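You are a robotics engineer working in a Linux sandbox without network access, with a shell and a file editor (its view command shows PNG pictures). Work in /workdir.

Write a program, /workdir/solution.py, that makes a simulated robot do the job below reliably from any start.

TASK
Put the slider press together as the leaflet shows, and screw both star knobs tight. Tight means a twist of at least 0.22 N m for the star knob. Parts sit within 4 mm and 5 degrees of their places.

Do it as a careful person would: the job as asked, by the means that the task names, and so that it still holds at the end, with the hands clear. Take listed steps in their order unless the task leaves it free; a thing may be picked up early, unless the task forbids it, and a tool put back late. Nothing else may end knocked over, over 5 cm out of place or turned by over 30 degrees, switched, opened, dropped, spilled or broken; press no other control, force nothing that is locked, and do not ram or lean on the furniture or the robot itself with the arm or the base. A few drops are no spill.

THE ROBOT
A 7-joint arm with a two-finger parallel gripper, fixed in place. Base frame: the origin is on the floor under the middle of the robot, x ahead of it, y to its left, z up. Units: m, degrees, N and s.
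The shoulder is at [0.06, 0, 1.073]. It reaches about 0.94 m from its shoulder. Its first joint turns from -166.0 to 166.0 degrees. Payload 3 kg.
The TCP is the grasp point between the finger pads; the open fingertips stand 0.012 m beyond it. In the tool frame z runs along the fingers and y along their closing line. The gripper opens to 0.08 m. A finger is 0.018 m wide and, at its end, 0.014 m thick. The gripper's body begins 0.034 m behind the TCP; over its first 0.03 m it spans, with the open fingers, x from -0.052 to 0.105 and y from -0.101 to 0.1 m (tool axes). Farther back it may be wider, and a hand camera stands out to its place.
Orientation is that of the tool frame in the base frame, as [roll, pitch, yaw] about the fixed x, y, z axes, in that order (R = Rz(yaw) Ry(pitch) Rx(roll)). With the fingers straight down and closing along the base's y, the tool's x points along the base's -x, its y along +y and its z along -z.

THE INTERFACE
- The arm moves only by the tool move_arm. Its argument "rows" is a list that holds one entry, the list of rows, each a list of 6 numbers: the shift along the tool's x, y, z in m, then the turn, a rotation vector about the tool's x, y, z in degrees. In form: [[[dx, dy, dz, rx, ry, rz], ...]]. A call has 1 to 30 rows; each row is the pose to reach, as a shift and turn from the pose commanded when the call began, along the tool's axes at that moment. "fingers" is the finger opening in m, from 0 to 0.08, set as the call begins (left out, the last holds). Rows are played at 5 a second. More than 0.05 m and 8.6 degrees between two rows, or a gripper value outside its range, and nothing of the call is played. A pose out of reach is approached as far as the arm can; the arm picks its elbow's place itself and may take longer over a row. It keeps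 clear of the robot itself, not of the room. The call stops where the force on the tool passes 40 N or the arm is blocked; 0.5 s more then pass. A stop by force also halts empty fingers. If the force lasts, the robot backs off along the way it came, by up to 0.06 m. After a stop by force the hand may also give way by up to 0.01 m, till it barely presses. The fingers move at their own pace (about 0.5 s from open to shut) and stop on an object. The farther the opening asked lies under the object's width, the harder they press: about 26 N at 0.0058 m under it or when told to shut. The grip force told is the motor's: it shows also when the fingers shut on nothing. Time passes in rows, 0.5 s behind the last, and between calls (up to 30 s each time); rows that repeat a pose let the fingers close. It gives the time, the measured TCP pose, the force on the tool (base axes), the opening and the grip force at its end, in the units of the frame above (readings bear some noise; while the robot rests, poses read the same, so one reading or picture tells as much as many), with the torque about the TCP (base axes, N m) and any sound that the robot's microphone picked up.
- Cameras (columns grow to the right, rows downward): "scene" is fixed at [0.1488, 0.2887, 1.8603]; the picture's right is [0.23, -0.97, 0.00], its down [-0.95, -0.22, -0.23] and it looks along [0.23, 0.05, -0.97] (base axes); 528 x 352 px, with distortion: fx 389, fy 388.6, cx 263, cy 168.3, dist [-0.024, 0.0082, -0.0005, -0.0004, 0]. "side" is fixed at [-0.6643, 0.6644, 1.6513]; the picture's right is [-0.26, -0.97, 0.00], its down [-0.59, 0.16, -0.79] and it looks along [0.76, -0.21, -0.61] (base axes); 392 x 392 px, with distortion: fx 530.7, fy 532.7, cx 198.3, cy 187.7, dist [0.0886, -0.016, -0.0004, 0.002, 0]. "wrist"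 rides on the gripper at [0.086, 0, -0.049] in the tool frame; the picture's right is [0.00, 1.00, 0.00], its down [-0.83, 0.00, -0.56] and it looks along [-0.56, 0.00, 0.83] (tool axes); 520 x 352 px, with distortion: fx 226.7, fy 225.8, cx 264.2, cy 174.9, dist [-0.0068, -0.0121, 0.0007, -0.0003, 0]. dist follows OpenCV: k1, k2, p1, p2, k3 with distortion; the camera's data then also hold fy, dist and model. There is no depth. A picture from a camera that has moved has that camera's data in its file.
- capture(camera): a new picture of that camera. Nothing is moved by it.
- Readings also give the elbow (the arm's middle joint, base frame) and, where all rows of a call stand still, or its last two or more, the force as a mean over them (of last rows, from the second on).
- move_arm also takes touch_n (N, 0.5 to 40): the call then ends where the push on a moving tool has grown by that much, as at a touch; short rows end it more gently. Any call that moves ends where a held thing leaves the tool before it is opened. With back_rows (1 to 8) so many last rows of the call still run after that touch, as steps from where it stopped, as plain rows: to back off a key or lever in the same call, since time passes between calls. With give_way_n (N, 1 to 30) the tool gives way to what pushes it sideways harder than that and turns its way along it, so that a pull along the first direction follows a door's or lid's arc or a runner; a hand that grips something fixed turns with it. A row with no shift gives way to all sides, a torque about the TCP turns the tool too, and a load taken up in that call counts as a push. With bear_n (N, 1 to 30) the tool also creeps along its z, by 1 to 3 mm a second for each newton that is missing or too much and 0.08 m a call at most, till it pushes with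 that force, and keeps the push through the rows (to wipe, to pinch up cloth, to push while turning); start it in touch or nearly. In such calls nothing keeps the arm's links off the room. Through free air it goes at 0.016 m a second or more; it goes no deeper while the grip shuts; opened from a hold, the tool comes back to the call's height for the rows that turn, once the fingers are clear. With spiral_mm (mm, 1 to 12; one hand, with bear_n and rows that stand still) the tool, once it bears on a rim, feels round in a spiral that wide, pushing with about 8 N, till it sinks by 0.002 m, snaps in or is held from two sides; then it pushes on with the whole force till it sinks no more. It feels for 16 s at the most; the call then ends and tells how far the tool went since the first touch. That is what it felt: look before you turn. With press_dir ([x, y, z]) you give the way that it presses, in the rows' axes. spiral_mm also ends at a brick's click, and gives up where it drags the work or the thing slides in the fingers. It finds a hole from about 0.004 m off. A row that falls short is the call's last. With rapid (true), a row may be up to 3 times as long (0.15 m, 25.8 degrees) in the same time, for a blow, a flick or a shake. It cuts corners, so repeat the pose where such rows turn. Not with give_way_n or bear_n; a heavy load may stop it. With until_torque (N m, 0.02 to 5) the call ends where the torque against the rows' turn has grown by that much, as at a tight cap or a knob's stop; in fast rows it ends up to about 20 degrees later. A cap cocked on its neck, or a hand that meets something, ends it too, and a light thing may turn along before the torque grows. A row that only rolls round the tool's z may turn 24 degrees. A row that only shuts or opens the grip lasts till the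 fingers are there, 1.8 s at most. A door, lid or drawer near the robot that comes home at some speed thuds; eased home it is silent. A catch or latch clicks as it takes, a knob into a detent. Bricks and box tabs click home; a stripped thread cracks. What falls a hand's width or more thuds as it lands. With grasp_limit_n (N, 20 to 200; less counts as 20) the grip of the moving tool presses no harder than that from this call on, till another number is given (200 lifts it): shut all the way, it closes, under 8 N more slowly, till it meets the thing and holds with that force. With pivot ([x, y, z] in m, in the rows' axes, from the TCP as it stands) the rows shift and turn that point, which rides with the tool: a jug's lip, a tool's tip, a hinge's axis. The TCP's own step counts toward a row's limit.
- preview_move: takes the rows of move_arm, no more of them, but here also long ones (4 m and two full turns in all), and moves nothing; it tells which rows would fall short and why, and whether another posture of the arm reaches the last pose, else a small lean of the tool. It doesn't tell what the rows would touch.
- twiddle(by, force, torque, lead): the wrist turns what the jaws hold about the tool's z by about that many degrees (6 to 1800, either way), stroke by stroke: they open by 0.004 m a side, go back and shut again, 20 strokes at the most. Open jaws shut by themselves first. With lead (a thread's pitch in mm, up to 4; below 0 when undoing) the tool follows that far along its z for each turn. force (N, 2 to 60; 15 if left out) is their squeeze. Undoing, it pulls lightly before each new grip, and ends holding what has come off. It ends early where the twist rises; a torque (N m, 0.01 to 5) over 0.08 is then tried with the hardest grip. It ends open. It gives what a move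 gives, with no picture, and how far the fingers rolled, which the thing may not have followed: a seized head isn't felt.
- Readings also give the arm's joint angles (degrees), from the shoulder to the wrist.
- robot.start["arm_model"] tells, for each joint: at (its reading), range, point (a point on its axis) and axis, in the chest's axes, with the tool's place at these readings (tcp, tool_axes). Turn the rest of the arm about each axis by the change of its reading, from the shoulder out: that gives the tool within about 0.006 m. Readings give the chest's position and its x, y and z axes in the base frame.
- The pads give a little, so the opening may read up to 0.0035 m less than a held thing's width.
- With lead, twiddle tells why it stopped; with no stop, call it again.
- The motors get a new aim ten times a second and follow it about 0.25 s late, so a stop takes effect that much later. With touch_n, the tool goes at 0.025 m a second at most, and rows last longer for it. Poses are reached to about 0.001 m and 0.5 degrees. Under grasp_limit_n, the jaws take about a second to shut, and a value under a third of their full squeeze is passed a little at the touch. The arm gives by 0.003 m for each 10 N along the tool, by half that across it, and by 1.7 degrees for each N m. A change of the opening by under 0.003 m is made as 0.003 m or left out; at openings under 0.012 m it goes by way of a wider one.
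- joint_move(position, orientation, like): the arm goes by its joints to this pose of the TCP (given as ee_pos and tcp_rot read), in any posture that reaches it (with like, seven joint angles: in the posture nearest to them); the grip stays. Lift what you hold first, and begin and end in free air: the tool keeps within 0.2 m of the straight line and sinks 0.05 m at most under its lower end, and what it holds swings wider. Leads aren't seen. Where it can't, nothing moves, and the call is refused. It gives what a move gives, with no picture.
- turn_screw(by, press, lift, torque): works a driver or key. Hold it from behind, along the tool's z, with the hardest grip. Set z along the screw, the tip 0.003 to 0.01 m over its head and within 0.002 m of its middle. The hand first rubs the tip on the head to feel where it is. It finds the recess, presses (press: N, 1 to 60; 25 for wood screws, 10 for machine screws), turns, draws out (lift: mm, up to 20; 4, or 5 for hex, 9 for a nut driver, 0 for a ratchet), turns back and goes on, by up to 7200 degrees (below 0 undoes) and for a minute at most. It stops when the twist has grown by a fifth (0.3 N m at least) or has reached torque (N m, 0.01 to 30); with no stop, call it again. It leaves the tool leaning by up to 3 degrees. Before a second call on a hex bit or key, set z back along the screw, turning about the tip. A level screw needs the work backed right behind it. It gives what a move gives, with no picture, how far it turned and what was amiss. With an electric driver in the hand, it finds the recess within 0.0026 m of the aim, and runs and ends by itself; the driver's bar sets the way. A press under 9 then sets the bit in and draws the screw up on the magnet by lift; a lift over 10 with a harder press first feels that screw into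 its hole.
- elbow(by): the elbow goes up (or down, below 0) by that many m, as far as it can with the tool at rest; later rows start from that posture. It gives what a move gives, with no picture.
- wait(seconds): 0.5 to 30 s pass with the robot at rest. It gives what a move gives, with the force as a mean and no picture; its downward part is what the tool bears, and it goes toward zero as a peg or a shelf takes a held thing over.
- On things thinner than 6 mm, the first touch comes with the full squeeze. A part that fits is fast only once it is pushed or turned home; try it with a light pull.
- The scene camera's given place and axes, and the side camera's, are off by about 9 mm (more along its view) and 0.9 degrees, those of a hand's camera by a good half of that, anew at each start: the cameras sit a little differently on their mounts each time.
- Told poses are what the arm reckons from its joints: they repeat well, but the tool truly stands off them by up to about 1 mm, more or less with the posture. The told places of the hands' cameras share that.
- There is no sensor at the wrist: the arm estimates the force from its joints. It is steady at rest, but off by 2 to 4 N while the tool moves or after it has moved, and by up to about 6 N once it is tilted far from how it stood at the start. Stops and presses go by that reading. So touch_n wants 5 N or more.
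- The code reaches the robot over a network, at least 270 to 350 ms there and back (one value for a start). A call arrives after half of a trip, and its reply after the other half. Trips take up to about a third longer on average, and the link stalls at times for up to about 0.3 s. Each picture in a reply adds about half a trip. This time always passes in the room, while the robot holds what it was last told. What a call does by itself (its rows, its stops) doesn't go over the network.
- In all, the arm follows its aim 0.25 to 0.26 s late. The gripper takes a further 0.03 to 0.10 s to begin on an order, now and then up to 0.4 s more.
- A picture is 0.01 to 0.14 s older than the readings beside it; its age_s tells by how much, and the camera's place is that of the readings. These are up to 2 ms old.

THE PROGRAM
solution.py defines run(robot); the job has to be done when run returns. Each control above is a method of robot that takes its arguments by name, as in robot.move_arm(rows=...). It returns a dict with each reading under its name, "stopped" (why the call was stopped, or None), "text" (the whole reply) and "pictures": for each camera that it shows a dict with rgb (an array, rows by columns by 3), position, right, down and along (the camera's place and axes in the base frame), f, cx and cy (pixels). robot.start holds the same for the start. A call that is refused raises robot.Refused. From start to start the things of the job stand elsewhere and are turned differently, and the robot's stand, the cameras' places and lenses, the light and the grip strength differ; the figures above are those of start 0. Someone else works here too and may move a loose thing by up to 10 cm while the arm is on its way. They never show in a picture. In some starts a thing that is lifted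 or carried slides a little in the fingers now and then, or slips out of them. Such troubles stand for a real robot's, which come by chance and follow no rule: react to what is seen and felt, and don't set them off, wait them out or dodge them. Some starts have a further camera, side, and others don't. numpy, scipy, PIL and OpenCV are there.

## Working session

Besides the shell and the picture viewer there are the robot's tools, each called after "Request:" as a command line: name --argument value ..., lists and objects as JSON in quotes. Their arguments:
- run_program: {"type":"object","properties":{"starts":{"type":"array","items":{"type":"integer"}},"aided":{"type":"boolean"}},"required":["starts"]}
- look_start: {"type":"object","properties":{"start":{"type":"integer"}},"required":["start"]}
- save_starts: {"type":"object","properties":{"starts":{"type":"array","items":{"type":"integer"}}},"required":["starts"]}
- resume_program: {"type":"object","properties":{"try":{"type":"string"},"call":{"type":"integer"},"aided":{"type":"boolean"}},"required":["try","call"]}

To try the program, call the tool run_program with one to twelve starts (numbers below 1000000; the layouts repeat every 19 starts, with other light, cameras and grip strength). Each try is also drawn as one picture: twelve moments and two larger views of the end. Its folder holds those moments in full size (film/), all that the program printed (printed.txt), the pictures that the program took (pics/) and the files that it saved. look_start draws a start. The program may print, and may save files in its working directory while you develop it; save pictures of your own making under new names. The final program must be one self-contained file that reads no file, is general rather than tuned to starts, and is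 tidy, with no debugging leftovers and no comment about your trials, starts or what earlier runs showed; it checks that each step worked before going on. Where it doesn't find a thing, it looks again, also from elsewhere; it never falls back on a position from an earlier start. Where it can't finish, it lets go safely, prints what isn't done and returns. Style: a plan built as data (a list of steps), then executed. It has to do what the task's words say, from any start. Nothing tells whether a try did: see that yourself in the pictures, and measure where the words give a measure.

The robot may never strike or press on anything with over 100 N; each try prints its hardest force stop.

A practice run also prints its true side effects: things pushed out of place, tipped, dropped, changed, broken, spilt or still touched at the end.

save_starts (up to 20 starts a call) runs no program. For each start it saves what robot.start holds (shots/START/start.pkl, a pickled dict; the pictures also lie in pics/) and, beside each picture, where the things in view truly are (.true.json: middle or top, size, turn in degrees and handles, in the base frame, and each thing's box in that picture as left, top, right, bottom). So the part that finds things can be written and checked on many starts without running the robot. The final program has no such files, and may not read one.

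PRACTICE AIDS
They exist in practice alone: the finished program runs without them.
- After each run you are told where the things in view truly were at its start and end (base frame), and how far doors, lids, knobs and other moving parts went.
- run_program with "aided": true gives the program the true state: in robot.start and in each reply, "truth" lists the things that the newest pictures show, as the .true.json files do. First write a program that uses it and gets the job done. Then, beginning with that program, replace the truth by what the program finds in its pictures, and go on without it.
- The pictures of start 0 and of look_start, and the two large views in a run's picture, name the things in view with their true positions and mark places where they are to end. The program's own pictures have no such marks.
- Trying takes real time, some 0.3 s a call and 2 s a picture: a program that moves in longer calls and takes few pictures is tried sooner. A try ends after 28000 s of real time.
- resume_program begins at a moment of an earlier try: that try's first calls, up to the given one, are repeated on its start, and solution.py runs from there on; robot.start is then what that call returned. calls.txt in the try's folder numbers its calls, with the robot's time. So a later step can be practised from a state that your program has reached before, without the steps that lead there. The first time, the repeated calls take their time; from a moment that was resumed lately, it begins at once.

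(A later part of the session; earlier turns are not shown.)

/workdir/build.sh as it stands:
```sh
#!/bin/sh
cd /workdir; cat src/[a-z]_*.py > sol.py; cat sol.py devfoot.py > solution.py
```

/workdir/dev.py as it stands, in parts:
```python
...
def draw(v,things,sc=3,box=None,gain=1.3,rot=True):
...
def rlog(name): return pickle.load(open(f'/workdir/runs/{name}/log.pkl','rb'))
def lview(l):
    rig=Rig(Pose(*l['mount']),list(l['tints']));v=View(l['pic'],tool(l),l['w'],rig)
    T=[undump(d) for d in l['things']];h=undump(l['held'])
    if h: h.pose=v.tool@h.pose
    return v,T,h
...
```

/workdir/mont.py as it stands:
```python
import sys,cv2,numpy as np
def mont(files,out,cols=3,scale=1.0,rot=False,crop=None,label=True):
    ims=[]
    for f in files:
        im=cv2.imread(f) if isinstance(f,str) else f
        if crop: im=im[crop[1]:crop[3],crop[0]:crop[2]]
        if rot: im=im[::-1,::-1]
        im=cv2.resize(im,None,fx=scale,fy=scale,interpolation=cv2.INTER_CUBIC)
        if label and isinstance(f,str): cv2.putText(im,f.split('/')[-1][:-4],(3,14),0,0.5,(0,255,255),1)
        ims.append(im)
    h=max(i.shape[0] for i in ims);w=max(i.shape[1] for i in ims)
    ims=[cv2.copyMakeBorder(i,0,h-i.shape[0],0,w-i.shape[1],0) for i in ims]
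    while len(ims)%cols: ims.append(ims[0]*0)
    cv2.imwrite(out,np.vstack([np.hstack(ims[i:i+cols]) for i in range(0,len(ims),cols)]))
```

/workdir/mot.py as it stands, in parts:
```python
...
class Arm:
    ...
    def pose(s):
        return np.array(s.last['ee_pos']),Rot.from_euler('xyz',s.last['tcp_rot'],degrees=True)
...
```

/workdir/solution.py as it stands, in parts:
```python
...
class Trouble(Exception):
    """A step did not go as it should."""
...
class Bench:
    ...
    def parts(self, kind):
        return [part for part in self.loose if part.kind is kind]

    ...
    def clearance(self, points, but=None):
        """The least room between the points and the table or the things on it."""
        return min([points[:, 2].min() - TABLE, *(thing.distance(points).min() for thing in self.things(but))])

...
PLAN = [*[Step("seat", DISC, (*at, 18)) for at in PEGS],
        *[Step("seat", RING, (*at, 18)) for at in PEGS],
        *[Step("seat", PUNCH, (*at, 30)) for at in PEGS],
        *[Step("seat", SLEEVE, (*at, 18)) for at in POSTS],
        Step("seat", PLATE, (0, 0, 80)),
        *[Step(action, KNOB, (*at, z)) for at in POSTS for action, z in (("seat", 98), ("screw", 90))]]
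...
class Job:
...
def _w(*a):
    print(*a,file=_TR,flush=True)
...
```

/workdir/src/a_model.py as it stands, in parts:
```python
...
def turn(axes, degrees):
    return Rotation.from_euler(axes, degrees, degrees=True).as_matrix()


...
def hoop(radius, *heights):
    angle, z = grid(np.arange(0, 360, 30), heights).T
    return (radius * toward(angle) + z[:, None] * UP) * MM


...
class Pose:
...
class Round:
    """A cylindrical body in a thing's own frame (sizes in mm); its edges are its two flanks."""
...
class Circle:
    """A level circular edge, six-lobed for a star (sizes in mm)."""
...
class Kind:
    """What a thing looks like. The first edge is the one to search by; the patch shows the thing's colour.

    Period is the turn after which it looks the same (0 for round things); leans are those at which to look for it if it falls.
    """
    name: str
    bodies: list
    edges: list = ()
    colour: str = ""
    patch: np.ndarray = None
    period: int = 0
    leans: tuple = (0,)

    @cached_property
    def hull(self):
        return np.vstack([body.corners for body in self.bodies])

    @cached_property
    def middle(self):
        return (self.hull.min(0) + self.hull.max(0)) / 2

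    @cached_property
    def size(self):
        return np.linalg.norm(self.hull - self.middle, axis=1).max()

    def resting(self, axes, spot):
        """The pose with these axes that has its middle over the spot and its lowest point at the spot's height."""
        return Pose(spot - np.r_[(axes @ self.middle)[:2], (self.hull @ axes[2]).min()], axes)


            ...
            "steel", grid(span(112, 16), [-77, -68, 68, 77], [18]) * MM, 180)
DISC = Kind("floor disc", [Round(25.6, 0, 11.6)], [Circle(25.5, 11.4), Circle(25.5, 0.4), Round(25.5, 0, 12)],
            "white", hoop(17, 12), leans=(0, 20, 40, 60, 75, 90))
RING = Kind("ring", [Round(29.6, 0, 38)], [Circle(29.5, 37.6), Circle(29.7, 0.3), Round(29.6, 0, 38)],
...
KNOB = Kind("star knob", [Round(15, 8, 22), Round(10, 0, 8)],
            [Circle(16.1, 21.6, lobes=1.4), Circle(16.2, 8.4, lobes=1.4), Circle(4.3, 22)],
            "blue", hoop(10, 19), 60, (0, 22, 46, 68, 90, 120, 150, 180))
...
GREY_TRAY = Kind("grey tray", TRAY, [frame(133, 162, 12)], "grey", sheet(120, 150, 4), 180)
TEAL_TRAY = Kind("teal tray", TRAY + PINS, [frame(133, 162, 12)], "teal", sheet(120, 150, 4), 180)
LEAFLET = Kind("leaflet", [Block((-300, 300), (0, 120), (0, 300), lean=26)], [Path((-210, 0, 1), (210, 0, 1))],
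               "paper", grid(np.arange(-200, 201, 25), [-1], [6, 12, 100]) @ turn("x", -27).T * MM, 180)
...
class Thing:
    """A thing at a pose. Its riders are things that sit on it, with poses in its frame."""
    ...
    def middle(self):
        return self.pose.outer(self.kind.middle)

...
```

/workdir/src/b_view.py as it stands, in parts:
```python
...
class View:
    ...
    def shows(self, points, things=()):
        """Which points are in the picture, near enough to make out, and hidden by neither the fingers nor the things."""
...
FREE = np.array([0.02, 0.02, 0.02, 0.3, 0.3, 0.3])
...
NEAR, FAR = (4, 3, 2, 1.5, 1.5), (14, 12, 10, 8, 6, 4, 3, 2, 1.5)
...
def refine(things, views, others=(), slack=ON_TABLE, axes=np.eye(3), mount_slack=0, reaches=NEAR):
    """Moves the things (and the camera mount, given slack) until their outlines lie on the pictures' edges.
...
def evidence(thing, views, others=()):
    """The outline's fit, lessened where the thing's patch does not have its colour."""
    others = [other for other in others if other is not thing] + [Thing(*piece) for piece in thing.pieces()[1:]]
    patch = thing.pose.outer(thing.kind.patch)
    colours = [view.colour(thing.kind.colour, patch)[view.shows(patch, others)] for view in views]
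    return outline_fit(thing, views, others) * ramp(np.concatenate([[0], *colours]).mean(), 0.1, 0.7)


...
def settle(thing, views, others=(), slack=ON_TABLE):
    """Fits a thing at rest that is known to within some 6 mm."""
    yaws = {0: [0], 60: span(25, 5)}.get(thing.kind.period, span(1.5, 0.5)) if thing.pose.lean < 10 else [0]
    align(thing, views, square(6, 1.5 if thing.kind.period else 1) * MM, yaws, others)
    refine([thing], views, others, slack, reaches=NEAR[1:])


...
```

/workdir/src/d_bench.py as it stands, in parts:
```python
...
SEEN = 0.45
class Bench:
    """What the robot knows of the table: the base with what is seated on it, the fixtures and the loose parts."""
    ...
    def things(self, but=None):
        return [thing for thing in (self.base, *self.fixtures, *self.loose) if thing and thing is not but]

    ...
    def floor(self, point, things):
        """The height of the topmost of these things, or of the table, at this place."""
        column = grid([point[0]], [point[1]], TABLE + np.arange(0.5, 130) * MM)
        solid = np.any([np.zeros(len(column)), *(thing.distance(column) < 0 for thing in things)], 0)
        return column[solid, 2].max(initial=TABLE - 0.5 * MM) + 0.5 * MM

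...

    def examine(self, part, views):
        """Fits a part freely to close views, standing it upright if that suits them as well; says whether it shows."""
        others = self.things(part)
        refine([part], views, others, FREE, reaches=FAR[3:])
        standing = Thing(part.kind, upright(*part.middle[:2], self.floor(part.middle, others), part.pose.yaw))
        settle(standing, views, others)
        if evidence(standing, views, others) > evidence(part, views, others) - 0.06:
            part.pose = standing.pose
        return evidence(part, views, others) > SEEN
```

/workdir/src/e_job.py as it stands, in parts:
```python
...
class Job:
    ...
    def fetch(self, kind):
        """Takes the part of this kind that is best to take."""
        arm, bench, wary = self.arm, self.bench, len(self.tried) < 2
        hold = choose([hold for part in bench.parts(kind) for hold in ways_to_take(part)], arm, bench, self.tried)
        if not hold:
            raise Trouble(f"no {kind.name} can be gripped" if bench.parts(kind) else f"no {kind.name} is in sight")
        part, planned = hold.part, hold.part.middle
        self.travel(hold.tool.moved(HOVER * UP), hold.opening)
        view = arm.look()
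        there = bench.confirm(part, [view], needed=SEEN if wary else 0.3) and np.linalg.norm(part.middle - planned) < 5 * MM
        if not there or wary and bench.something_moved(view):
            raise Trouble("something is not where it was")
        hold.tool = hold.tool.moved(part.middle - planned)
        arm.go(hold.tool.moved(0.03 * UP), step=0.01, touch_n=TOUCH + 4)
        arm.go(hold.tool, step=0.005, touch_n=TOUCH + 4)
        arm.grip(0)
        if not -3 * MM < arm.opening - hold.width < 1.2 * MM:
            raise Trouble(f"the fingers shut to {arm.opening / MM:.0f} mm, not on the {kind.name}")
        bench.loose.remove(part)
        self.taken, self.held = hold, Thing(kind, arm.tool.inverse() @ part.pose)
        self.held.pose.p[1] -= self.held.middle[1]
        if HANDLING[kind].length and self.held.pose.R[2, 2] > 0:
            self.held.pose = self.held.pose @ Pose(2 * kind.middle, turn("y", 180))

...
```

Request:
run_program --starts '[23,30,31]' --aided true

```text
start 23: the program ran to its end; ended at 1497 s after 529 calls; force stops 0; side effects: none; picture: runs/024_start23/film.png
truly, at the start (base frame, m): press base middle [0.519, 0.457, 0.793], turned -144.0 degrees; floor disc middle [0.153, 0.631, 0.75], turned -45.0 degrees; mould ring middle [0.226, 0.704, 0.763], turned -45.0 degrees; patty punch middle [0.415, 0.658, 0.778], turned -45.0 degrees; floor disc middle [0.271, 0.514, 0.75], turned -45.0 degrees; mould ring middle [0.343, 0.586, 0.763], turned -45.0 degrees; patty punch middle [0.644, 0.26, 0.778], turned -45.0 degrees; floor disc middle [0.286, 0.767, 0.75], turned 65.0 degrees; mould ring middle [0.073, 0.671, 0.759], turned 81.0 degrees; patty punch middle [0.703, 0.201, 0.778], turned -45.0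 degrees; floor disc middle [0.231, 0.598, 0.75], turned 16.0 degrees; mould ring middle [0.21, 0.814, 0.759], turned 67.0 degrees; patty punch middle [0.771, 0.016, 0.774], turned -147.0 degrees; pressure plate middle [0.783, 0.281, 0.767], turned -45.0 degrees; spacer sleeve middle [0.845, 0.101, 0.771], turned 74.0 degrees; spacer sleeve middle [0.724, -0.023, 0.771], turned 167.0 degrees
truly, at the end (base frame, m): press base middle [0.518, 0.457, 0.793], turned -144.0 degrees; floor disc middle [0.507, 0.397, 0.764], turned -103.0 degrees; mould ring middle [0.578, 0.449, 0.777], turned -88.0 degrees; patty punch middle [0.457, 0.468, 0.804], turned -96.0 degrees; floor disc middle [0.578, 0.449, 0.764], turned -70.0 degrees; mould ring middle [0.457, 0.467, 0.777], turned -95.0 degrees; patty punch middle [0.529, 0.519, 0.804], turned -104.0 degrees; floor disc middle [0.528, 0.519, 0.764], turned 11.0 degrees; mould ring middle [0.507, 0.398, 0.777], turned 15.0 degrees; patty punch middle [0.578, 0.45, 0.804], turned -21.0 degrees; floor disc middle [0.457, 0.467, 0.764], turned 42.0 degrees; mould ring middle [0.528, 0.519, 0.777], turned -29.0 degrees; patty punch middle [0.507, 0.399, 0.804], turned -119.0 degrees; pressure plate middle [0.518, 0.458, 0.843], turned 36.0 degrees; spacer sleeve middle [0.434, 0.397, 0.789], turned 146.0 degrees; spacer sleeve middle [0.602, 0.518, 0.789], turned 168.0 degrees
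seat floor disc, attempt 1: the held thing left the tool
seat ring, attempt 1: the held thing left the tool
seat punch, attempt 1: the held thing left the tool
seat sleeve, attempt 1: the held thing left the tool
seat sleeve, attempt 1: there is no room to seat the sleeve as it is held
seat star knob, attempt 1: the held thing left the tool

start 30: the program ran to its end; ended at 1590 s after 592 calls; force stops 0; side effects: none; picture: runs/024_start30/film.png
truly, at the start (base frame, m): press base middle [0.531, 0.403, 0.793], turned 10.0 degrees; floor disc middle [0.148, 0.686, 0.746], turned -101.0 degrees; mould ring middle [0.329, 0.745, 0.763], turned 105.0 degrees; patty punch middle [0.45, 0.623, 0.778], turned -45.0 degrees; floor disc middle [0.238, 0.637, 0.75], turned 32.0 degrees; mould ring middle [0.378, 0.551, 0.763], turned -45.0 degrees; patty punch middle [0.68, 0.224, 0.778], turned -45.0 degrees; floor disc middle [0.32, 0.61, 0.75], turned -45.0 degrees; mould ring middle [0.224, 0.757, 0.759], turned 45.0 degrees; patty punch middle [0.727, 0.144, 0.778], turned 176.0 degrees; floor disc middle [0.24, 0.523, 0.75], turned 80.0 degrees; mould ring middle [0.392, 0.682, 0.763], turned -45.0 degrees; patty punch middle [0.797, 0.107, 0.778], turned -45.0 degrees; pressure plate middle [0.818, 0.245, 0.767], turned -45.0 degrees; spacer sleeve middle [0.745, 0.057, 0.775], turned 44.0 degrees; spacer sleeve middle [0.876, 0.094, 0.771], turned 130.0 degrees
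truly, at the end (base frame, m): press base middle [0.531, 0.403, 0.793], turned 10.0 degrees; floor disc middle [0.567, 0.453, 0.764], turned 174.0 degrees; mould ring middle [0.495, 0.353, 0.777], turned 178.0 degrees; patty punch middle [0.48, 0.437, 0.804], turned -36.0 degrees; floor disc middle [0.48, 0.438, 0.764], turned 34.0 degrees; mould ring middle [0.567, 0.453, 0.777], turned -12.0 degrees; patty punch middle [0.568, 0.453, 0.804], turned -64.0 degrees; floor disc middle [0.582, 0.369, 0.764], turned -43.0 degrees; mould ring middle [0.582, 0.369, 0.777], turned -4.0 degrees; patty punch middle [0.496, 0.353, 0.804], turned 166.0 degrees; floor disc middle [0.495, 0.354, 0.764], turned 31.0 degrees; mould ring middle [0.48, 0.438, 0.777], turned -132.0 degrees; patty punch middle [0.582, 0.369, 0.804], turned 11.0 degrees; pressure plate middle [0.53, 0.403, 0.843], turned 10.0 degrees; spacer sleeve middle [0.428, 0.386, 0.789], turned -68.0 degrees; spacer sleeve middle [0.633, 0.421, 0.789], turned -160.0 degrees
seat floor disc, attempt 1: the held thing left the tool
seat ring, attempt 1: the held thing left the tool
seat punch, attempt 1: the held thing left the tool
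seat sleeve, attempt 1: the held thing left the tool
seat pressure plate, attempt 1: the held thing left the tool
seat star knob, attempt 1: the held thing left the tool

start 31: the program ran to its end; ended at 1396 s after 580 calls; force stops 0; side effects: none; picture: runs/024_start31/film.png
truly, at the start (base frame, m): press base middle [0.475, 0.396, 0.793], turned -28.0 degrees; floor disc middle [0.153, 0.631, 0.75], turned -45.0 degrees; mould ring middle [0.281, 0.767, 0.763], turned 33.0 degrees; patty punch middle [0.071, 0.679, 0.774], turned -178.0 degrees; floor disc middle [0.267, 0.663, 0.75], turned 59.0 degrees; mould ring middle [0.422, 0.664, 0.763], turned -81.0 degrees; patty punch middle [0.644, 0.26, 0.778], turned -45.0 degrees; floor disc middle [0.313, 0.59, 0.75], turned -136.0 degrees; mould ring middle [0.135, 0.742, 0.759], turned -132.0 degrees; patty punch middle [0.703, 0.201, 0.778], turned -45.0 degrees; floor disc middle [0.212, 0.573, 0.75], turned -45.0 degrees; mould ring middle [0.263, 0.512, 0.763], turned 163.0 degrees; patty punch middle [0.681, 0.104, 0.778], turned -72.0 degrees; pressure plate middle [0.783, 0.281, 0.767], turned -45.0 degrees; spacer sleeve middle [0.736, 0.027, 0.771], turned -179.0 degrees; spacer sleeve middle [0.865, 0.121, 0.771], turned 15.0 degrees
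truly, at the end (base frame, m): press base middle [0.474, 0.395, 0.793], turned -29.0 degrees; floor disc middle [0.533, 0.413, 0.764], turned -70.0 degrees; mould ring middle [0.414, 0.38, 0.777], turned 44.0 degrees; patty punch middle [0.49, 0.336, 0.804], turned 125.0 degrees; floor disc middle [0.414, 0.38, 0.764], turned 90.0 degrees; mould ring middle [0.49, 0.336, 0.777], turned -111.0 degrees; patty punch middle [0.455, 0.455, 0.804], turned 31.0 degrees; floor disc middle [0.491, 0.336, 0.764], turned 154.0 degrees; mould ring middle [0.456, 0.455, 0.777], turned -173.0 degrees; patty punch middle [0.414, 0.381, 0.804], turned -14.0 degrees; floor disc middle [0.455, 0.455, 0.764], turned -94.0 degrees; mould ring middle [0.532, 0.413, 0.777], turned 56.0 degrees; patty punch middle [0.532, 0.413, 0.804], turned -33.0 degrees; pressure plate middle [0.474, 0.396, 0.843], turned -29.0 degrees; spacer sleeve middle [0.565, 0.346, 0.789], turned -143.0 degrees; spacer sleeve middle [0.382, 0.445, 0.789], turned 111.0 degrees
seat floor disc, attempt 1: the held thing left the tool
seat floor disc, attempt 1: the fingers shut to 0 mm, not on the floor disc
seat ring, attempt 1: the held thing left the tool
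seat punch, attempt 1: the held thing left the tool
seat sleeve, attempt 1: the held thing left the tool
seat star knob, attempt 1: the held thing left the tool
seat star knob, attempt 2: something is not where it was
seat star knob, attempt 3: no star knob can be gripped
seat star knob, attempt 4: no star knob can be gripped
seat star knob, attempt 5: no star knob can be gripped
seat star knob, attempt 6: no star knob can be gripped
seat star knob, attempt 7: no star knob can be gripped
seat star knob, attempt 8: no star knob can be gripped
not done: seat the star knob at (-103.5, 0, 98)
not done: screw the star knob at (-103.5, 0, 90)
```

```bash
cd /workdir; for s in 23 30 31; do echo "== $s"; grep -nE "TROUBLE|DROP|examine|scan|choose.*(lean [1-9]|None)" runs/024_start$s/trace.txt | cut -c1-190; done
```

```text
== 23
60:!!! DROP floor disc [268.5, 514.0, 830.8]
63:!!! TROUBLE the held thing left the tool
84:   examine floor disc True d [0.1, 0.0, 0.0] at [267.9, 514.6, 749.8] ev 0.79 truth-est [2.1, -0.6, 0.2] tilt 0/0.0
205:!!! DROP ring [223.4, 703.7, 875.3]
208:!!! TROUBLE the held thing left the tool
229:   examine ring True d [-0.1, 0.5, 0.0] at [222.9, 703.5, 763.0] ev 0.87 truth-est [2.1, -0.5, 0.0] tilt 0/0.0
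399:!!! DROP punch [641.6, 259.9, 833.8]
402:!!! TROUBLE the held thing left the tool
423:   examine punch True d [0.1, 0.5, 0.0] at [628.1, 270.5, 778.5] ev 0.75 truth-est [2.9, -1.5, -0.5] tilt 0/0.0
461:!!! DROP sleeve [701.3, 62.3, 925.4]
464:!!! TROUBLE the held thing left the tool
485:   scan sleeve 89 9s [([683.0, 82.0, 753.0], 90)]
493:   examine sleeve True d [-0.3, -0.2, 1.0] at [682.4, 81.8, 754.3] ev 0.64 truth-est [2.6, -0.8, -0.3] tilt 90/89.5
522:   choose n=1488 0.5s sleeve at [680.0, 51.0, 754.0] lean 90 tool [4.1, 56.3, 9.9] roll 76 tilt 44 w20/34 room 9.0 reach 106 effort 10.2
530:   choose n=36 0.1s None
531:!!! TROUBLE there is no room to seat the sleeve as it is held
532:   choose n=2160 0.2s sleeve at [233.0, 645.0, 744.0] lean 1 tool [4.4, -8.5, 57.2] roll 46 tilt 45 w19/28 room 19.4 reach 210 effort 0.2
558:   examine sleeve True d [-0.1, -0.0, 0.0] at [232.9, 645.1, 775.0] ev 0.93 truth-est [2.1, -0.1, 0.0] tilt 0/0.0
624:!!! DROP star knob [534.6, 276.0, 884.9]
627:!!! TROUBLE the held thing left the tool
647:   examine star knob True d [0.0, 0.1, 0.0] at [534.4, 276.4, 751.0] ev 0.85 
== 30
61:!!! DROP floor disc [390.7, 569.7, 880.0]
64:!!! TROUBLE the held thing left the tool
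84:   examine floor disc False d [-6.0, -6.0, 130.0] at [838.5, 555.6, 875.8] ev 0.00 truth-est [-270.5, -102.6, -111.8] tilt 0/0.0
92:   scan floor disc 89 30s [([391.0, 570.0, 787.0], 2), ([517.0, 667.0, 761.0], 40), ([239.0, 526.0, 768.0], 22), ([479.0, 704.0, 761.0], 42)]
100:   examine floor disc True d [-0.2, -0.0, 0.5] at [390.5, 569.8, 787.8] ev 0.92 truth-est [-0.5, -0.8, 0.2] tilt 0/0.0
274:!!! DROP ring [406.4, 642.4, 900.0]
277:!!! TROUBLE the held thing left the tool
297:   examine ring True d [-0.3, 0.7, 0.0] at [355.3, 662.7, 763.0] ev 0.90 truth-est [-1.3, -0.7, 0.0] tilt 0/0.0
362:!!! DROP punch [780.0, 144.3, 907.1]
365:!!! TROUBLE the held thing left the tool
385:   examine punch True d [0.6, 0.2, 0.0] at [780.3, 143.6, 778.5] ev 0.80 truth-est [-1.3, -0.6, -0.5] tilt 0/0.0
474:!!! DROP sleeve [745.5, 56.9, 899.9]
477:!!! TROUBLE the held thing left the tool
498:   scan sleeve 89 8s [([743.0, 106.0, 754.0], 89)]
506:   examine sleeve True d [-0.2, -0.1, 0.9] at [743.0, 105.5, 754.6] ev 0.68 truth-est [-1.0, -0.5, -0.6] tilt 90/89.9
534:   choose n=1488 0.6s sleeve at [742.0, 75.0, 754.0] lean 90 tool [1.1, 56.5, 9.6] roll 78 tilt 44 w20/34 room 12.2 reach 50 effort 10.2
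573:!!! DROP pressure plate [819.1, 245.8, 877.9]
576:!!! TROUBLE the held thing left the tool
596:   examine pressure plate True d [0.3, 0.4, 0.0] at [819.1, 245.0, 766.5] ev 0.87 truth-est [-1.1, -1.0, 0.5] tilt 0/0.0
686:!!! DROP star knob [749.5, 182.9, 886.1]
689:!!! TROUBLE the held thing left the tool
710:   examine star knob False d [-0.1, -0.6, 0.0] at [674.2, 85.9, 755.0] ev 0.35 
718:   scan star knob 89 6s [([674.0, 85.0, 759.0], 39)]
726:   examine star knob True d [0.1, 0.0, 0.2] at [674.0, 85.2, 758.7] ev 0.78 
727:   choose n=7068 1.8s star knob at [672.0, 78.0, 750.0] lean 40 tool [3.3, 9.5, 14.3] roll 63 tilt 40 w35/49 room 12.7 reach 97 effort -3.8
== 31
60:!!! DROP floor disc [265.6, 660.9, 830.9]
63:!!! TROUBLE the held thing left the tool
84:   examine floor disc True d [0.5, 0.1, -0.9] at [265.0, 662.5, 748.9] ev 0.85 truth-est [0.0, -0.5, 1.1] tilt 0/1.6
120:!!! TROUBLE the fingers shut to 0 mm, not on the floor disc
141:   examine floor disc True d [0.3, -0.2, 0.0] at [162.3, 633.7, 749.8] ev 0.77 truth-est [0.7, 0.3, 0.2] tilt 0/0.0
168:   choose n=13392 1.0s floor disc at [264.0, 663.0, 743.0] lean 2 tool [-0.1, -0.3, 18.0] roll -6 tilt 0 w51/65 room 12.1 reach 105 effort -1.1
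206:!!! DROP ring [421.8, 663.7, 876.1]
209:!!! TROUBLE the held thing left the tool
230:   examine ring True d [0.3, 0.3, 0.0] at [421.4, 664.8, 763.0] ev 0.82 truth-est [-0.4, 0.2, 0.0] tilt 0/0.0
401:!!! DROP punch [701.4, 201.3, 883.3]
404:!!! TROUBLE the held thing left the tool
424:   examine punch True d [0.6, 0.0, 0.0] at [701.7, 202.1, 778.5] ev 0.70 truth-est [0.3, -1.1, -0.5] tilt 0/0.0
517:!!! DROP sleeve [840.0, 158.9, 924.2]
520:!!! TROUBLE the held thing left the tool
541:   scan sleeve 89 12s [([836.0, 110.0, 757.0], 76)]
549:   examine sleeve True d [0.4, 0.6, -1.6] at [836.5, 110.8, 755.7] ev 0.56 truth-est [0.5, -1.8, 0.3] tilt 103/78.2
550:   choose n=1116 0.6s sleeve at [852.0, 85.0, 749.0] lean 78 tool [-28.9, 47.1, 21.1] roll 112 tilt 48 w20/34 room 10.7 reach 54 effort 7.1
653:!!! DROP star knob [823.7, 77.6, 873.3]
656:!!! TROUBLE the held thing left the tool
678:   examine star knob True d [3.4, 0.9, -2.7] at [923.3, 206.7, 748.3] ev 0.47 
679:   choose n=6696 0.6s star knob at [924.0, 206.0, 737.0] lean 3 tool [-0.7, 0.5, 25.0] roll 172 tilt 48 w35/49 room 0.7 reach 4 effort 11.6
684:!!! TROUBLE something is not where it was
706:   examine star knob True d [5.1, 1.9, -5.4] at [928.1, 208.8, 742.8] ev 0.76 
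707:   choose n=6696 0.3s None
708:!!! TROUBLE no star knob can be gripped
721:   choose n=6696 0.3s None
722:!!! TROUBLE no star knob can be gripped
735:   choose n=6696 0.3s None
736:!!! TROUBLE no star knob can be gripped
749:   choose n=6696 0.3s None
750:!!! TROUBLE no star knob can be gripped
763:   choose n=6696 0.3s None
764:!!! TROUBLE no star knob can be gripped
777:   choose n=6696 0.3s None
778:!!! TROUBLE no star knob can be gripped
```

```bash
cd /workdir; grep -n "capture" runs/024_start31/trace.txt | sed -n '/^67[0-9]/p;/^68[0-4]/p;/^70[0-6]/p'; python - <<'E'
from dev import *
L=rlog('024_start31');ims=[]
c=np.array([.927,.208,.75])
for l in L:
    if 'inspect' in l['tag'] and l['n']>480:
        v,T,h=lview(l);ims.append(draw(v,[],5,(c,30)))
ims=ims[-6:]
cv2.imwrite('v/a.png',np.vstack([np.hstack(ims[:3]),np.hstack(ims[3:])]))
E
```

```text
670:#488 survey/look_along/look_at/look/look capture
673:#491 survey/take_stock/inspect/look_round/look_at/look/look capture
675:#493 survey/take_stock/inspect/look_round/look_at/look/look capture
677:#495 survey/take_stock/inspect/look_round/look_at/look/look capture
682:#498 seat/fetch/look/look capture
701:#515 survey/take_stock/inspect/look_round/look_at/look/look capture
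703:#517 survey/take_stock/inspect/look_round/look_at/look/look capture
705:#519 survey/take_stock/inspect/look_round/look_at/look/look capture
```

View /workdir/v/a.png

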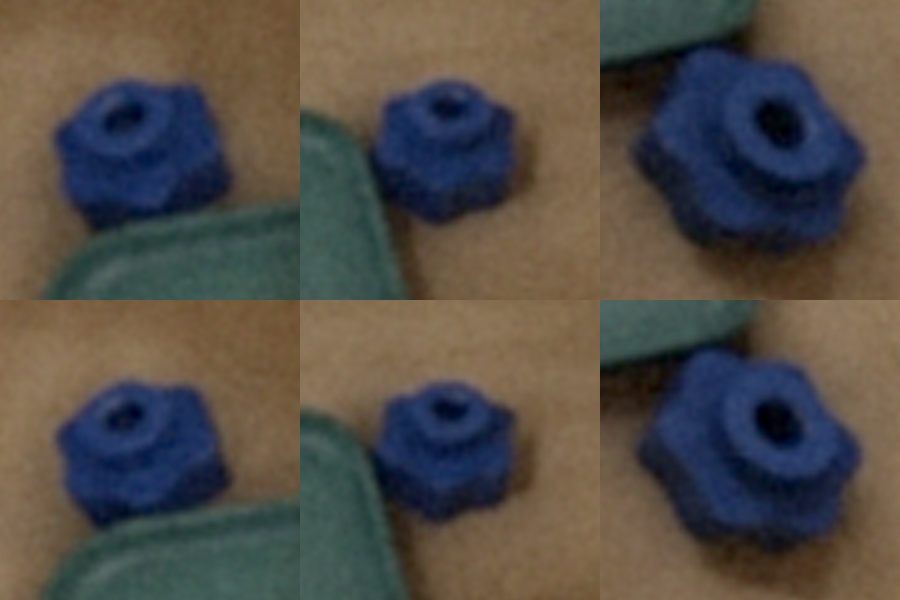

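```bash
cd /workdir; python - <<'E'
from dev import *
ims=[]
for r,c,n0 in (('024_start31',[.265,.6625,.75],60),('024_start30',[.3905,.5698,.788],70),('024_start23',[.5344,.2764,.751],470)):
    L=[l for l in rlog(r) if 'inspect' in l['tag'] and np.linalg.norm(np.array(l['ee'])[:2]-c[:2])<.08 and l['n']>n0-15][:3]
    ims.append(np.hstack([draw(lview(l)[0],[],3,(np.array(c),42),gain=1) for l in L]))
cv2.imwrite('v/a.png',np.vstack(ims))
E
```

```text
(no output)
```

View /workdir/v/a.png

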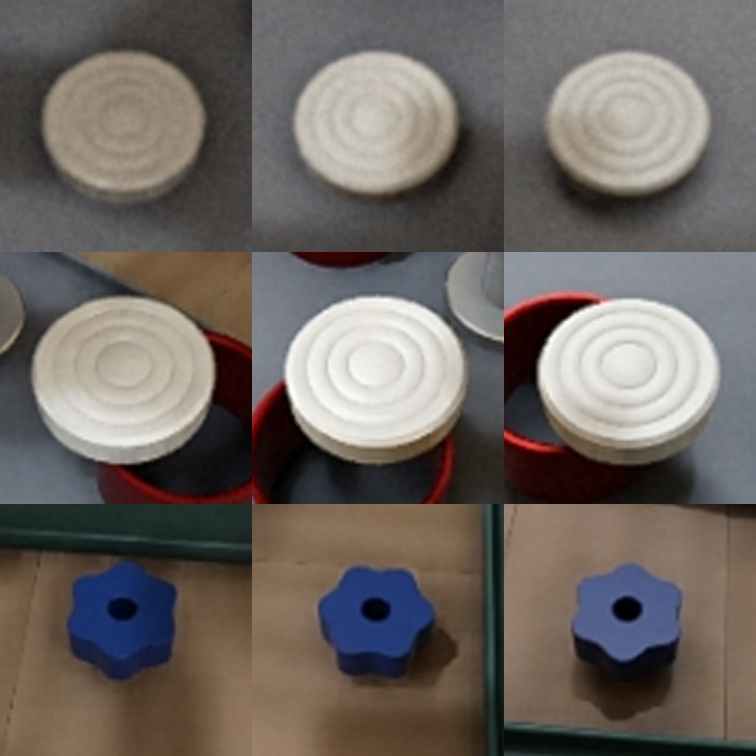

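```bash
cd /workdir; python - <<'E'
def edit(p,*pairs):
    s=open(p).read()
    for a,b in pairs:
        assert s.count(a)==1,(s.count(a),a)
        s=s.replace(a,b)
    open(p,'w').write(s)
edit('src/a_model.py',
("""[Circle(25.5, 11.4), Circle(25.5, 0.4), Round(25.5, 0, 12)],
            "white", hoop(17, 12), leans=(0, 20, 40, 60, 75, 90))""",
"""[Circle(25.5, 11.4), Circle(25.5, 0.4), Circle(5.7, 0), Round(25.5, 0, 12)],
            "white", hoop(17, 12), leans=(0, 20, 40, 60, 75, 90, 180))"""),
("Circle(16.2, 8.4, lobes=1.4), Circle(4.3, 22)],","Circle(16.2, 8.4, lobes=1.4), Circle(4.3, 22), Circle(9.8, 0.2), Circle(4.3, 0)],"),
('''    def resting(self, axes, spot):''','''    @cached_property
    def overturned(self):
        """The move that turns the thing upside down and leaves its first body where it is."""
        return Pose(2 * self.bodies[0].corners.mean(0), turn("y", 180))

    def resting(self, axes, spot):'''))
edit('src/b_view.py',("if thing.pose.lean < 10 else [0]","if abs(thing.pose.R[2, 2]) > 0.98 else [0]"))
s=open('src/d_bench.py').read()
i=s.index("    def examine(")
s=s[:i]+'''    def examine(self, part, views):
        """Fits a part to close views, leaning or level and either way up; says whether it shows.

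        Level is the likelier. An underside has more edges than a top, so it counts as seen if it fits nearly as well.
        """
        kind, others, guesses = part.kind, self.things(part), []
        refine([part], views, others, FREE, reaches=FAR[3:])
        spot = np.r_[part.middle[:2], self.floor(part.middle, others)]
        for sense in [Pose()] + [kind.overturned] * (180 in kind.leans):
            leaning, level = Thing(kind, part.pose @ sense), Thing(kind, kind.resting(turn("z", part.pose.yaw) @ sense.R, spot))
            refine([leaning], views, others, FREE)
            settle(level, views, others)
            guesses += [(evidence(guess, views, others) + 0.06 * (guess is level) + 0.03 * (guess.pose.lean > 135), guess.pose)
                        for guess in (leaning, level)]
        part.pose = max(guesses, key=lambda guess: guess[0])[1]
        return evidence(part, views, others) > SEEN
'''
open('src/d_bench.py','w').write(s)
edit('src/e_job.py',('self.held.pose @ Pose(2 * kind.middle, turn("y", 180))','self.held.pose @ kind.overturned'))
E
./build.sh
cat > t3.py <<'E'
from dev import *
import glob,os
# re-run examine on all logged inspections of discs and knobs
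for r in sys.argv[1:]:
    L=rlog(r);tr=open(f'runs/{r}/trace.txt').read().split('\n')
    n=0
    for line in tr:
        if line.startswith('#'): n=int(line[1:].split()[0])
        if line.startswith('   examine') and ('disc' in line or 'knob' in line) and 'True' in line:
            kind=DISC if 'disc' in line else KNOB
            c=np.array(eval(line.split(' at ')[1].split(' ev')[0]))/1000
            ls=[l for l in L if l['n']<=n][-3:];V=[lview(l)[0] for l in ls];T=lview(ls[-1])[1]
            b=Bench();b.base=T[0];b.fixtures=[t for t in T if t.kind in(GREY_TRAY,TEAL_TRAY,LEAFLET)]
            b.loose=[t for t in T[1:] if t not in b.fixtures and np.linalg.norm(t.middle-c)>.015]
            p=Thing(kind,Pose(c-kind.middle))
            ok=b.examine(p,V);o=b.things()
            f=Thing(kind,p.pose@kind.overturned);refine([f],V,o,FREE)
            print(r,n,kind.name,ok,p.middle*1000,'lean %.0f ev %.2f other way %.2f'%(p.pose.lean,evidence(p,V,o),evidence(f,V,o)))
E
python t3.py 024_start23 024_start30 024_start31 023_start26 018_start6
```

```text
024_start23 69 floor disc True [267.83 514.59 749.8 ] lean 0 ev 0.79 other way 0.71
024_start23 472 star knob True [534.39 276.37 751.  ] lean 0 ev 0.85 other way 0.63
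024_start30 83 floor disc True [390.53 569.77 787.8 ] lean 0 ev 0.92 other way 0.80
024_start30 533 star knob False [674.19  85.93 755.  ] lean 0 ev 0.37 other way 0.38
024_start31 69 floor disc True [264.96 662.47 748.96] lean 2 ev 0.85 other way 0.70
024_start31 113 floor disc True [162.33 633.75 749.8 ] lean 0 ev 0.77 other way 0.66
024_start31 495 star knob True [927.24 208.62 751.  ] lean 180 ev 0.82 other way 0.74
024_start31 519 star knob True [927.41 208.75 751.  ] lean 180 ev 0.83 other way 0.77
023_start26 66 floor disc True [ 61.34 838.85 745.8 ] lean 0 ev 0.81 other way 0.70
018_start6 90 floor disc True [203.79 571.63 749.8 ] lean 0 ev 0.81 other way 0.69
```

```bash
cd /workdir; cat > devflip.py <<'E'


# ======== development: overturn a disc and a knob for real, then let the program recover
PLAN[:]=[PLAN[0],PLAN[-4]]+PLAN[1:-4]+PLAN[-3:]
ATTEMPTS=12
_lie={DISC:True,KNOB:True};_forbid=[]
_flip=lambda p:setattr(p,'pose',p.pose@p.kind.overturned)
_wt=ways_to_take
def ways_to_take(part):
    if any(np.linalg.norm(part.middle-f)<.005 for f in _forbid): return []
    return _wt(part)
_sv=Job.survey
def survey(self):
    first=not self.arm.rig.calibrated;_sv(self)
    if first:
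        for k in _lie:
            P=sorted(self.bench.parts(k),key=lambda p:-self.bench.clearance(p.middle+hoop(45,4),p)+.02*np.linalg.norm(p.middle[:2]))
            _forbid.extend(p.middle for p in P[1:]);_flip(P[0])
Job.survey=survey
_ex2=Bench.examine
def examine(self,part,views):
    ok=_ex2(self,part,views);_w('   really lean %.0f'%part.pose.lean,_lie.get(part.kind))
    if ok and _lie.get(part.kind):
        if part.pose.lean>150: _lie[part.kind]=False;_w('!!! OVERTURNED NOW')
        else: _flip(part)
    return ok
Bench.examine=examine
_cf2=Bench.confirm
def confirm(self,thing,views,*a,**k):
    if _lie.get(thing.kind) and thing in self.loose:
        _flip(thing);ok=_cf2(self,thing,views,*a,**k);_flip(thing);return ok
    return _cf2(self,thing,views,*a,**k)
Bench.confirm=confirm
_ins=Job.insert
def insert(self,step):
    if _lie.get(step.kind): raise Trouble('dev: park it')
    return _ins(self,step)
Job.insert=insert
_seat=Job.seat
def seat(self,step):
    if len(self.remaining)<len(PLAN)-1: self.remaining[1:]=[];return
    _seat(self,step)
Job.seat=seat
E
./build.sh; cat devflip.py >> solution.py; python -c "import solution"; rm -f trace.txt
```

```text
(no output)
```

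Request:
run_program --starts '[32]' --aided true

```text
start 32: the program ran to its end; ended at 1350 s after 407 calls; force stops 0; side effects: none; picture: runs/025_start32/film.png
truly, at the start (base frame, m): press base middle [0.448, 0.442, 0.793], turned 179.0 degrees; floor disc middle [0.12, 0.698, 0.75], turned 7.0 degrees; mould ring middle [0.218, 0.752, 0.763], turned 46.0 degrees; patty punch middle [0.38, 0.694, 0.778], turned -45.0 degrees; floor disc middle [0.235, 0.549, 0.75], turned -45.0 degrees; mould ring middle [0.315, 0.639, 0.763], turned 126.0 degrees; patty punch middle [0.609, 0.295, 0.778], turned -45.0 degrees; floor disc middle [0.249, 0.68, 0.75], turned -45.0 degrees; mould ring middle [0.151, 0.827, 0.759], turned 130.0 degrees; patty punch middle [0.668, 0.236, 0.778], turned -45.0 degrees; floor disc middle [0.156, 0.585, 0.75], turned 99.0 degrees; mould ring middle [0.321, 0.752, 0.763], turned -45.0 degrees; patty punch middle [0.842, 0.151, 0.774], turned -176.0 degrees; pressure plate middle [0.747, 0.316, 0.767], turned -45.0 degrees; spacer sleeve middle [0.561, 0.182, 0.775], turned 167.0 degrees; spacer sleeve middle [0.655, 0.081, 0.775], turned -96.0 degrees
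truly, at the end (base frame, m): press base middle [0.448, 0.442, 0.793], turned 179.0 degrees; floor disc middle [0.12, 0.698, 0.75], turned 7.0 degrees; mould ring middle [0.218, 0.752, 0.763], turned 46.0 degrees; patty punch middle [0.38, 0.694, 0.778], turned -45.0 degrees; floor disc middle [0.23, 0.55, 0.75], turned -45.0 degrees; mould ring middle [0.315, 0.639, 0.763], turned 126.0 degrees; patty punch middle [0.609, 0.295, 0.778], turned -45.0 degrees; floor disc middle [0.249, 0.68, 0.75], turned -45.0 degrees; mould ring middle [0.151, 0.827, 0.759], turned 130.0 degrees; patty punch middle [0.668, 0.236, 0.778], turned -45.0 degrees; floor disc middle [0.156, 0.586, 0.75], turned 99.0 degrees; mould ring middle [0.321, 0.752, 0.763], turned -45.0 degrees; patty punch middle [0.842, 0.151, 0.774], turned -176.0 degrees; pressure plate middle [0.747, 0.316, 0.767], turned -45.0 degrees; spacer sleeve middle [0.561, 0.182, 0.775], turned 167.0 degrees; spacer sleeve middle [0.655, 0.081, 0.775], turned -96.0 degrees
seat floor disc, attempt 1: dev: park it
seat floor disc, attempt 2: dev: park it
seat floor disc, attempt 3: stopped in row 5: the held thing left the tool; the commanded pose is now the measured one
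seat floor disc, attempt 4: dev: park it
seat floor disc, attempt 5: dev: park it
seat floor disc, attempt 6: dev: park it
seat floor disc, attempt 7: dev: park it
seat floor disc, attempt 8: dev: park it
seat floor disc, attempt 9: dev: park it
seat floor disc, attempt 10: dev: park it
seat floor disc, attempt 11: dev: park it
seat floor disc, attempt 12: dev: park it
not done: seat the floor disc at (44, 43, 18)
not done: seat the star knob at (103.5, 0, 98)
not done: seat the floor disc at (44, -43, 18)
not done: seat the floor disc at (-44, 43, 18)
not done: seat the floor disc at (-44, -43, 18)
not done: seat the ring at (44, 43, 18)
not done: seat the ring at (44, -43, 18)
not done: seat the ring at (-44, 43, 18)
not done: seat the ring at (-44, -43, 18)
not done: seat the punch at (44, 43, 30)
not done: seat the punch at (44, -43, 30)
not done: seat the punch at (-44, 43, 30)
not done: seat the punch at (-44, -43, 30)
not done: seat the sleeve at (103.5, 0, 18)
not done: seat the sleeve at (-103.5, 0, 18)
not done: seat the pressure plate at (0, 0, 80)
not done: screw the star knob at (103.5, 0, 90)
not done: seat the star knob at (-103.5, 0, 98)
not done: screw the star knob at (-103.5, 0, 90)
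```

```bash
cd /workdir; grep -nE "!!!|examine|scan|choose|really|touch short" runs/025_start32/trace.txt | cut -c1-170
```

```text
23:   choose n=13392 41.2s floor disc at [236.0, 548.0, 756.0] lean 180 tool [0.0, 0.0, 3.5] roll 21 tilt 0 w51/65 room 9.3 reach 220 effort 62.0
31:!!! TROUBLE dev: park it
32:   choose n=0 0.0s None
37:   touch short 0.5 lateral before [0.2, 0.4] after [0.1, 0.2]
59:   examine star knob True d [0.1, 0.0, 0.0] at [768.7, 97.6, 751.0] ev 0.89 
60:   really lean 0 True
67:   examine floor disc True d [0.4, -0.2, 0.0] at [235.8, 547.7, 749.8] ev 0.79 truth-est [-0.8, 1.3, 0.2] tilt 0/0.0
68:   really lean 0 True
69:   choose n=13392 39.0s floor disc at [235.0, 548.0, 756.0] lean 180 tool [0.0, 0.0, 3.5] roll 51 tilt 4 w51/65 room 7.5 reach 212 effort 61.2
77:!!! TROUBLE dev: park it
78:   choose n=0 0.0s None
80:!!! TROUBLE stopped in row 5: the held thing left the tool; the commanded pose is now the measured one
102:   examine star knob True d [0.3, 0.0, 0.0] at [768.7, 97.5, 751.0] ev 0.88 
103:   really lean 0 True
110:   examine floor disc True d [0.3, 0.1, 0.0] at [233.8, 547.0, 749.8] ev 0.80 truth-est [-0.8, 2.0, 0.2] tilt 0/0.0
111:   really lean 0 True
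112:   choose n=13392 44.5s floor disc at [233.0, 547.0, 756.0] lean 180 tool [0.0, 0.0, 3.5] roll 103 tilt 0 w51/65 room 9.3 reach 222 effort 62.0
120:!!! TROUBLE dev: park it
121:   choose n=0 0.0s None
126:   touch short 0.2 lateral before [0.0, 0.6] after [-0.3, -0.2]
148:   examine star knob True d [0.5, 0.1, 0.0] at [768.6, 97.6, 751.0] ev 0.88 
149:   really lean 0 True
156:   examine floor disc True d [0.2, 0.1, -0.7] at [232.5, 546.8, 749.1] ev 0.84 truth-est [-0.5, 1.2, 0.9] tilt 0/1.3
157:   really lean 1 True
158:   choose n=13392 45.6s floor disc at [232.0, 547.0, 755.0] lean 179 tool [0.1, 0.1, 3.5] roll -73 tilt 0 w51/65 room 7.3 reach 222 effort 62.6
167:!!! TROUBLE dev: park it
168:   choose n=0 0.0s None
173:   touch short 0.3 lateral before [0.7, -0.1] after [0.3, -0.0]
195:   examine star knob True d [0.1, -0.1, 0.0] at [768.7, 97.6, 751.0] ev 0.88 
196:   really lean 0 True
203:   examine floor disc True d [0.4, 0.2, -0.6] at [232.9, 547.3, 749.2] ev 0.88 truth-est [-0.9, 1.7, 0.8] tilt 0/1.3
204:   really lean 1 True
205:   choose n=13392 46.4s floor disc at [232.0, 547.0, 755.0] lean 179 tool [-0.0, 0.1, 3.5] roll 77 tilt 4 w51/65 room 5.3 reach 219 effort 61.8
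213:!!! TROUBLE dev: park it
214:   choose n=0 0.0s None
219:   touch short -0.1 lateral before [0.2, -0.0] after [-0.2, -0.0]
241:   examine star knob True d [-0.1, -0.0, 0.0] at [768.5, 97.6, 751.0] ev 0.88 
242:   really lean 0 True
249:   examine floor disc True d [0.5, 0.2, 0.0] at [232.9, 547.3, 749.8] ev 0.78 truth-est [-0.9, 1.7, 0.2] tilt 0/0.0
250:   really lean 0 True
251:   choose n=13392 39.4s floor disc at [232.0, 547.0, 756.0] lean 180 tool [0.0, 0.0, 3.5] roll -7 tilt 12 w51/65 room 4.5 reach 181 effort 59.6
259:!!! TROUBLE dev: park it
260:   choose n=0 0.0s None
265:   touch short 0.1 lateral before [0.7, -0.1] after [-0.1, 0.0]
287:   examine star knob True d [0.2, -0.2, 0.0] at [768.6, 97.5, 751.0] ev 0.88 
288:   really lean 0 True
295:   examine floor disc True d [0.7, 0.2, 0.0] at [232.3, 547.8, 749.8] ev 0.79 truth-est [-1.3, 2.2, 0.2] tilt 0/0.0
296:   really lean 0 True
297:   choose n=13392 43.1s floor disc at [232.0, 548.0, 756.0] lean 180 tool [0.0, 0.0, 3.5] roll -47 tilt 12 w51/65 room 4.5 reach 245 effort 59.6
306:!!! TROUBLE dev: park it
307:   choose n=0 0.0s None
312:   touch short -0.1 lateral before [1.0, 1.5] after [-0.5, -0.3]
334:   examine star knob True d [0.3, -0.1, 0.0] at [768.6, 97.6, 751.0] ev 0.88 
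335:   really lean 0 True
342:   examine floor disc True d [0.4, 0.0, 0.0] at [231.9, 547.6, 749.8] ev 0.78 truth-est [-0.9, 1.4, 0.2] tilt 0/0.0
343:   really lean 0 True
344:   choose n=13392 41.4s floor disc at [231.0, 548.0, 756.0] lean 180 tool [0.0, 0.0, 3.5] roll 186 tilt 4 w51/65 room 7.0 reach 234 effort 61.2
352:!!! TROUBLE dev: park it
353:   choose n=0 0.0s None
358:   touch short 0.8 lateral before [-0.6, -0.1] after [-0.3, -0.1]
381:   examine star knob True d [-0.0, -0.0, 0.0] at [768.5, 97.6, 751.0] ev 0.88 
382:   really lean 0 True
389:   examine floor disc True d [0.5, 0.1, -0.7] at [231.4, 547.8, 749.1] ev 0.88 truth-est [-1.4, 1.2, 0.9] tilt 0/1.4
390:   really lean 1 True
391:   choose n=13392 40.9s floor disc at [231.0, 548.0, 755.0] lean 179 tool [0.0, 0.1, 3.5] roll 25 tilt 0 w51/65 room 7.2 reach 222 effort 61.9
399:!!! TROUBLE dev: park it
400:   choose n=0 0.0s None
405:   touch short -0.1 lateral before [-0.1, 0.6] after [-0.8, -0.1]
427:   examine star knob True d [0.2, 0.1, 0.0] at [768.6, 97.8, 751.0] ev 0.88 
428:   really lean 0 True
435:   examine floor disc True d [0.5, 0.3, -0.6] at [230.6, 547.6, 749.2] ev 0.87 truth-est [-0.6, 1.4, 0.8] tilt 0/1.4
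436:   really lean 1 True
437:   choose n=13392 39.3s floor disc at [230.0, 548.0, 755.0] lean 179 tool [-0.0, 0.1, 3.5] roll 132 tilt 0 w51/58 room 7.6 reach 222 effort 65.5
445:!!! TROUBLE dev: park it
446:   choose n=0 0.0s None
451:   touch short -0.5 lateral before [0.6, -0.6] after [0.6, 0.3]
474:   examine star knob True d [0.4, -0.1, 0.0] at [768.6, 97.5, 751.0] ev 0.89 
475:   really lean 0 True
482:   examine floor disc True d [0.6, 0.2, -0.8] at [231.5, 548.0, 749.0] ev 0.90 truth-est [-0.5, 2.0, 1.0] tilt 0/1.2
483:   really lean 1 True
484:   choose n=13392 42.9s floor disc at [231.0, 548.0, 755.0] lean 179 tool [-0.0, 0.1, 3.5] roll 161 tilt 4 w51/65 room 3.8 reach 209 effort 61.6
492:!!! TROUBLE dev: park it
493:   choose n=0 0.0s None
498:   touch short 1.3 lateral before [0.1, -0.7] after [-0.4, 0.6]
```

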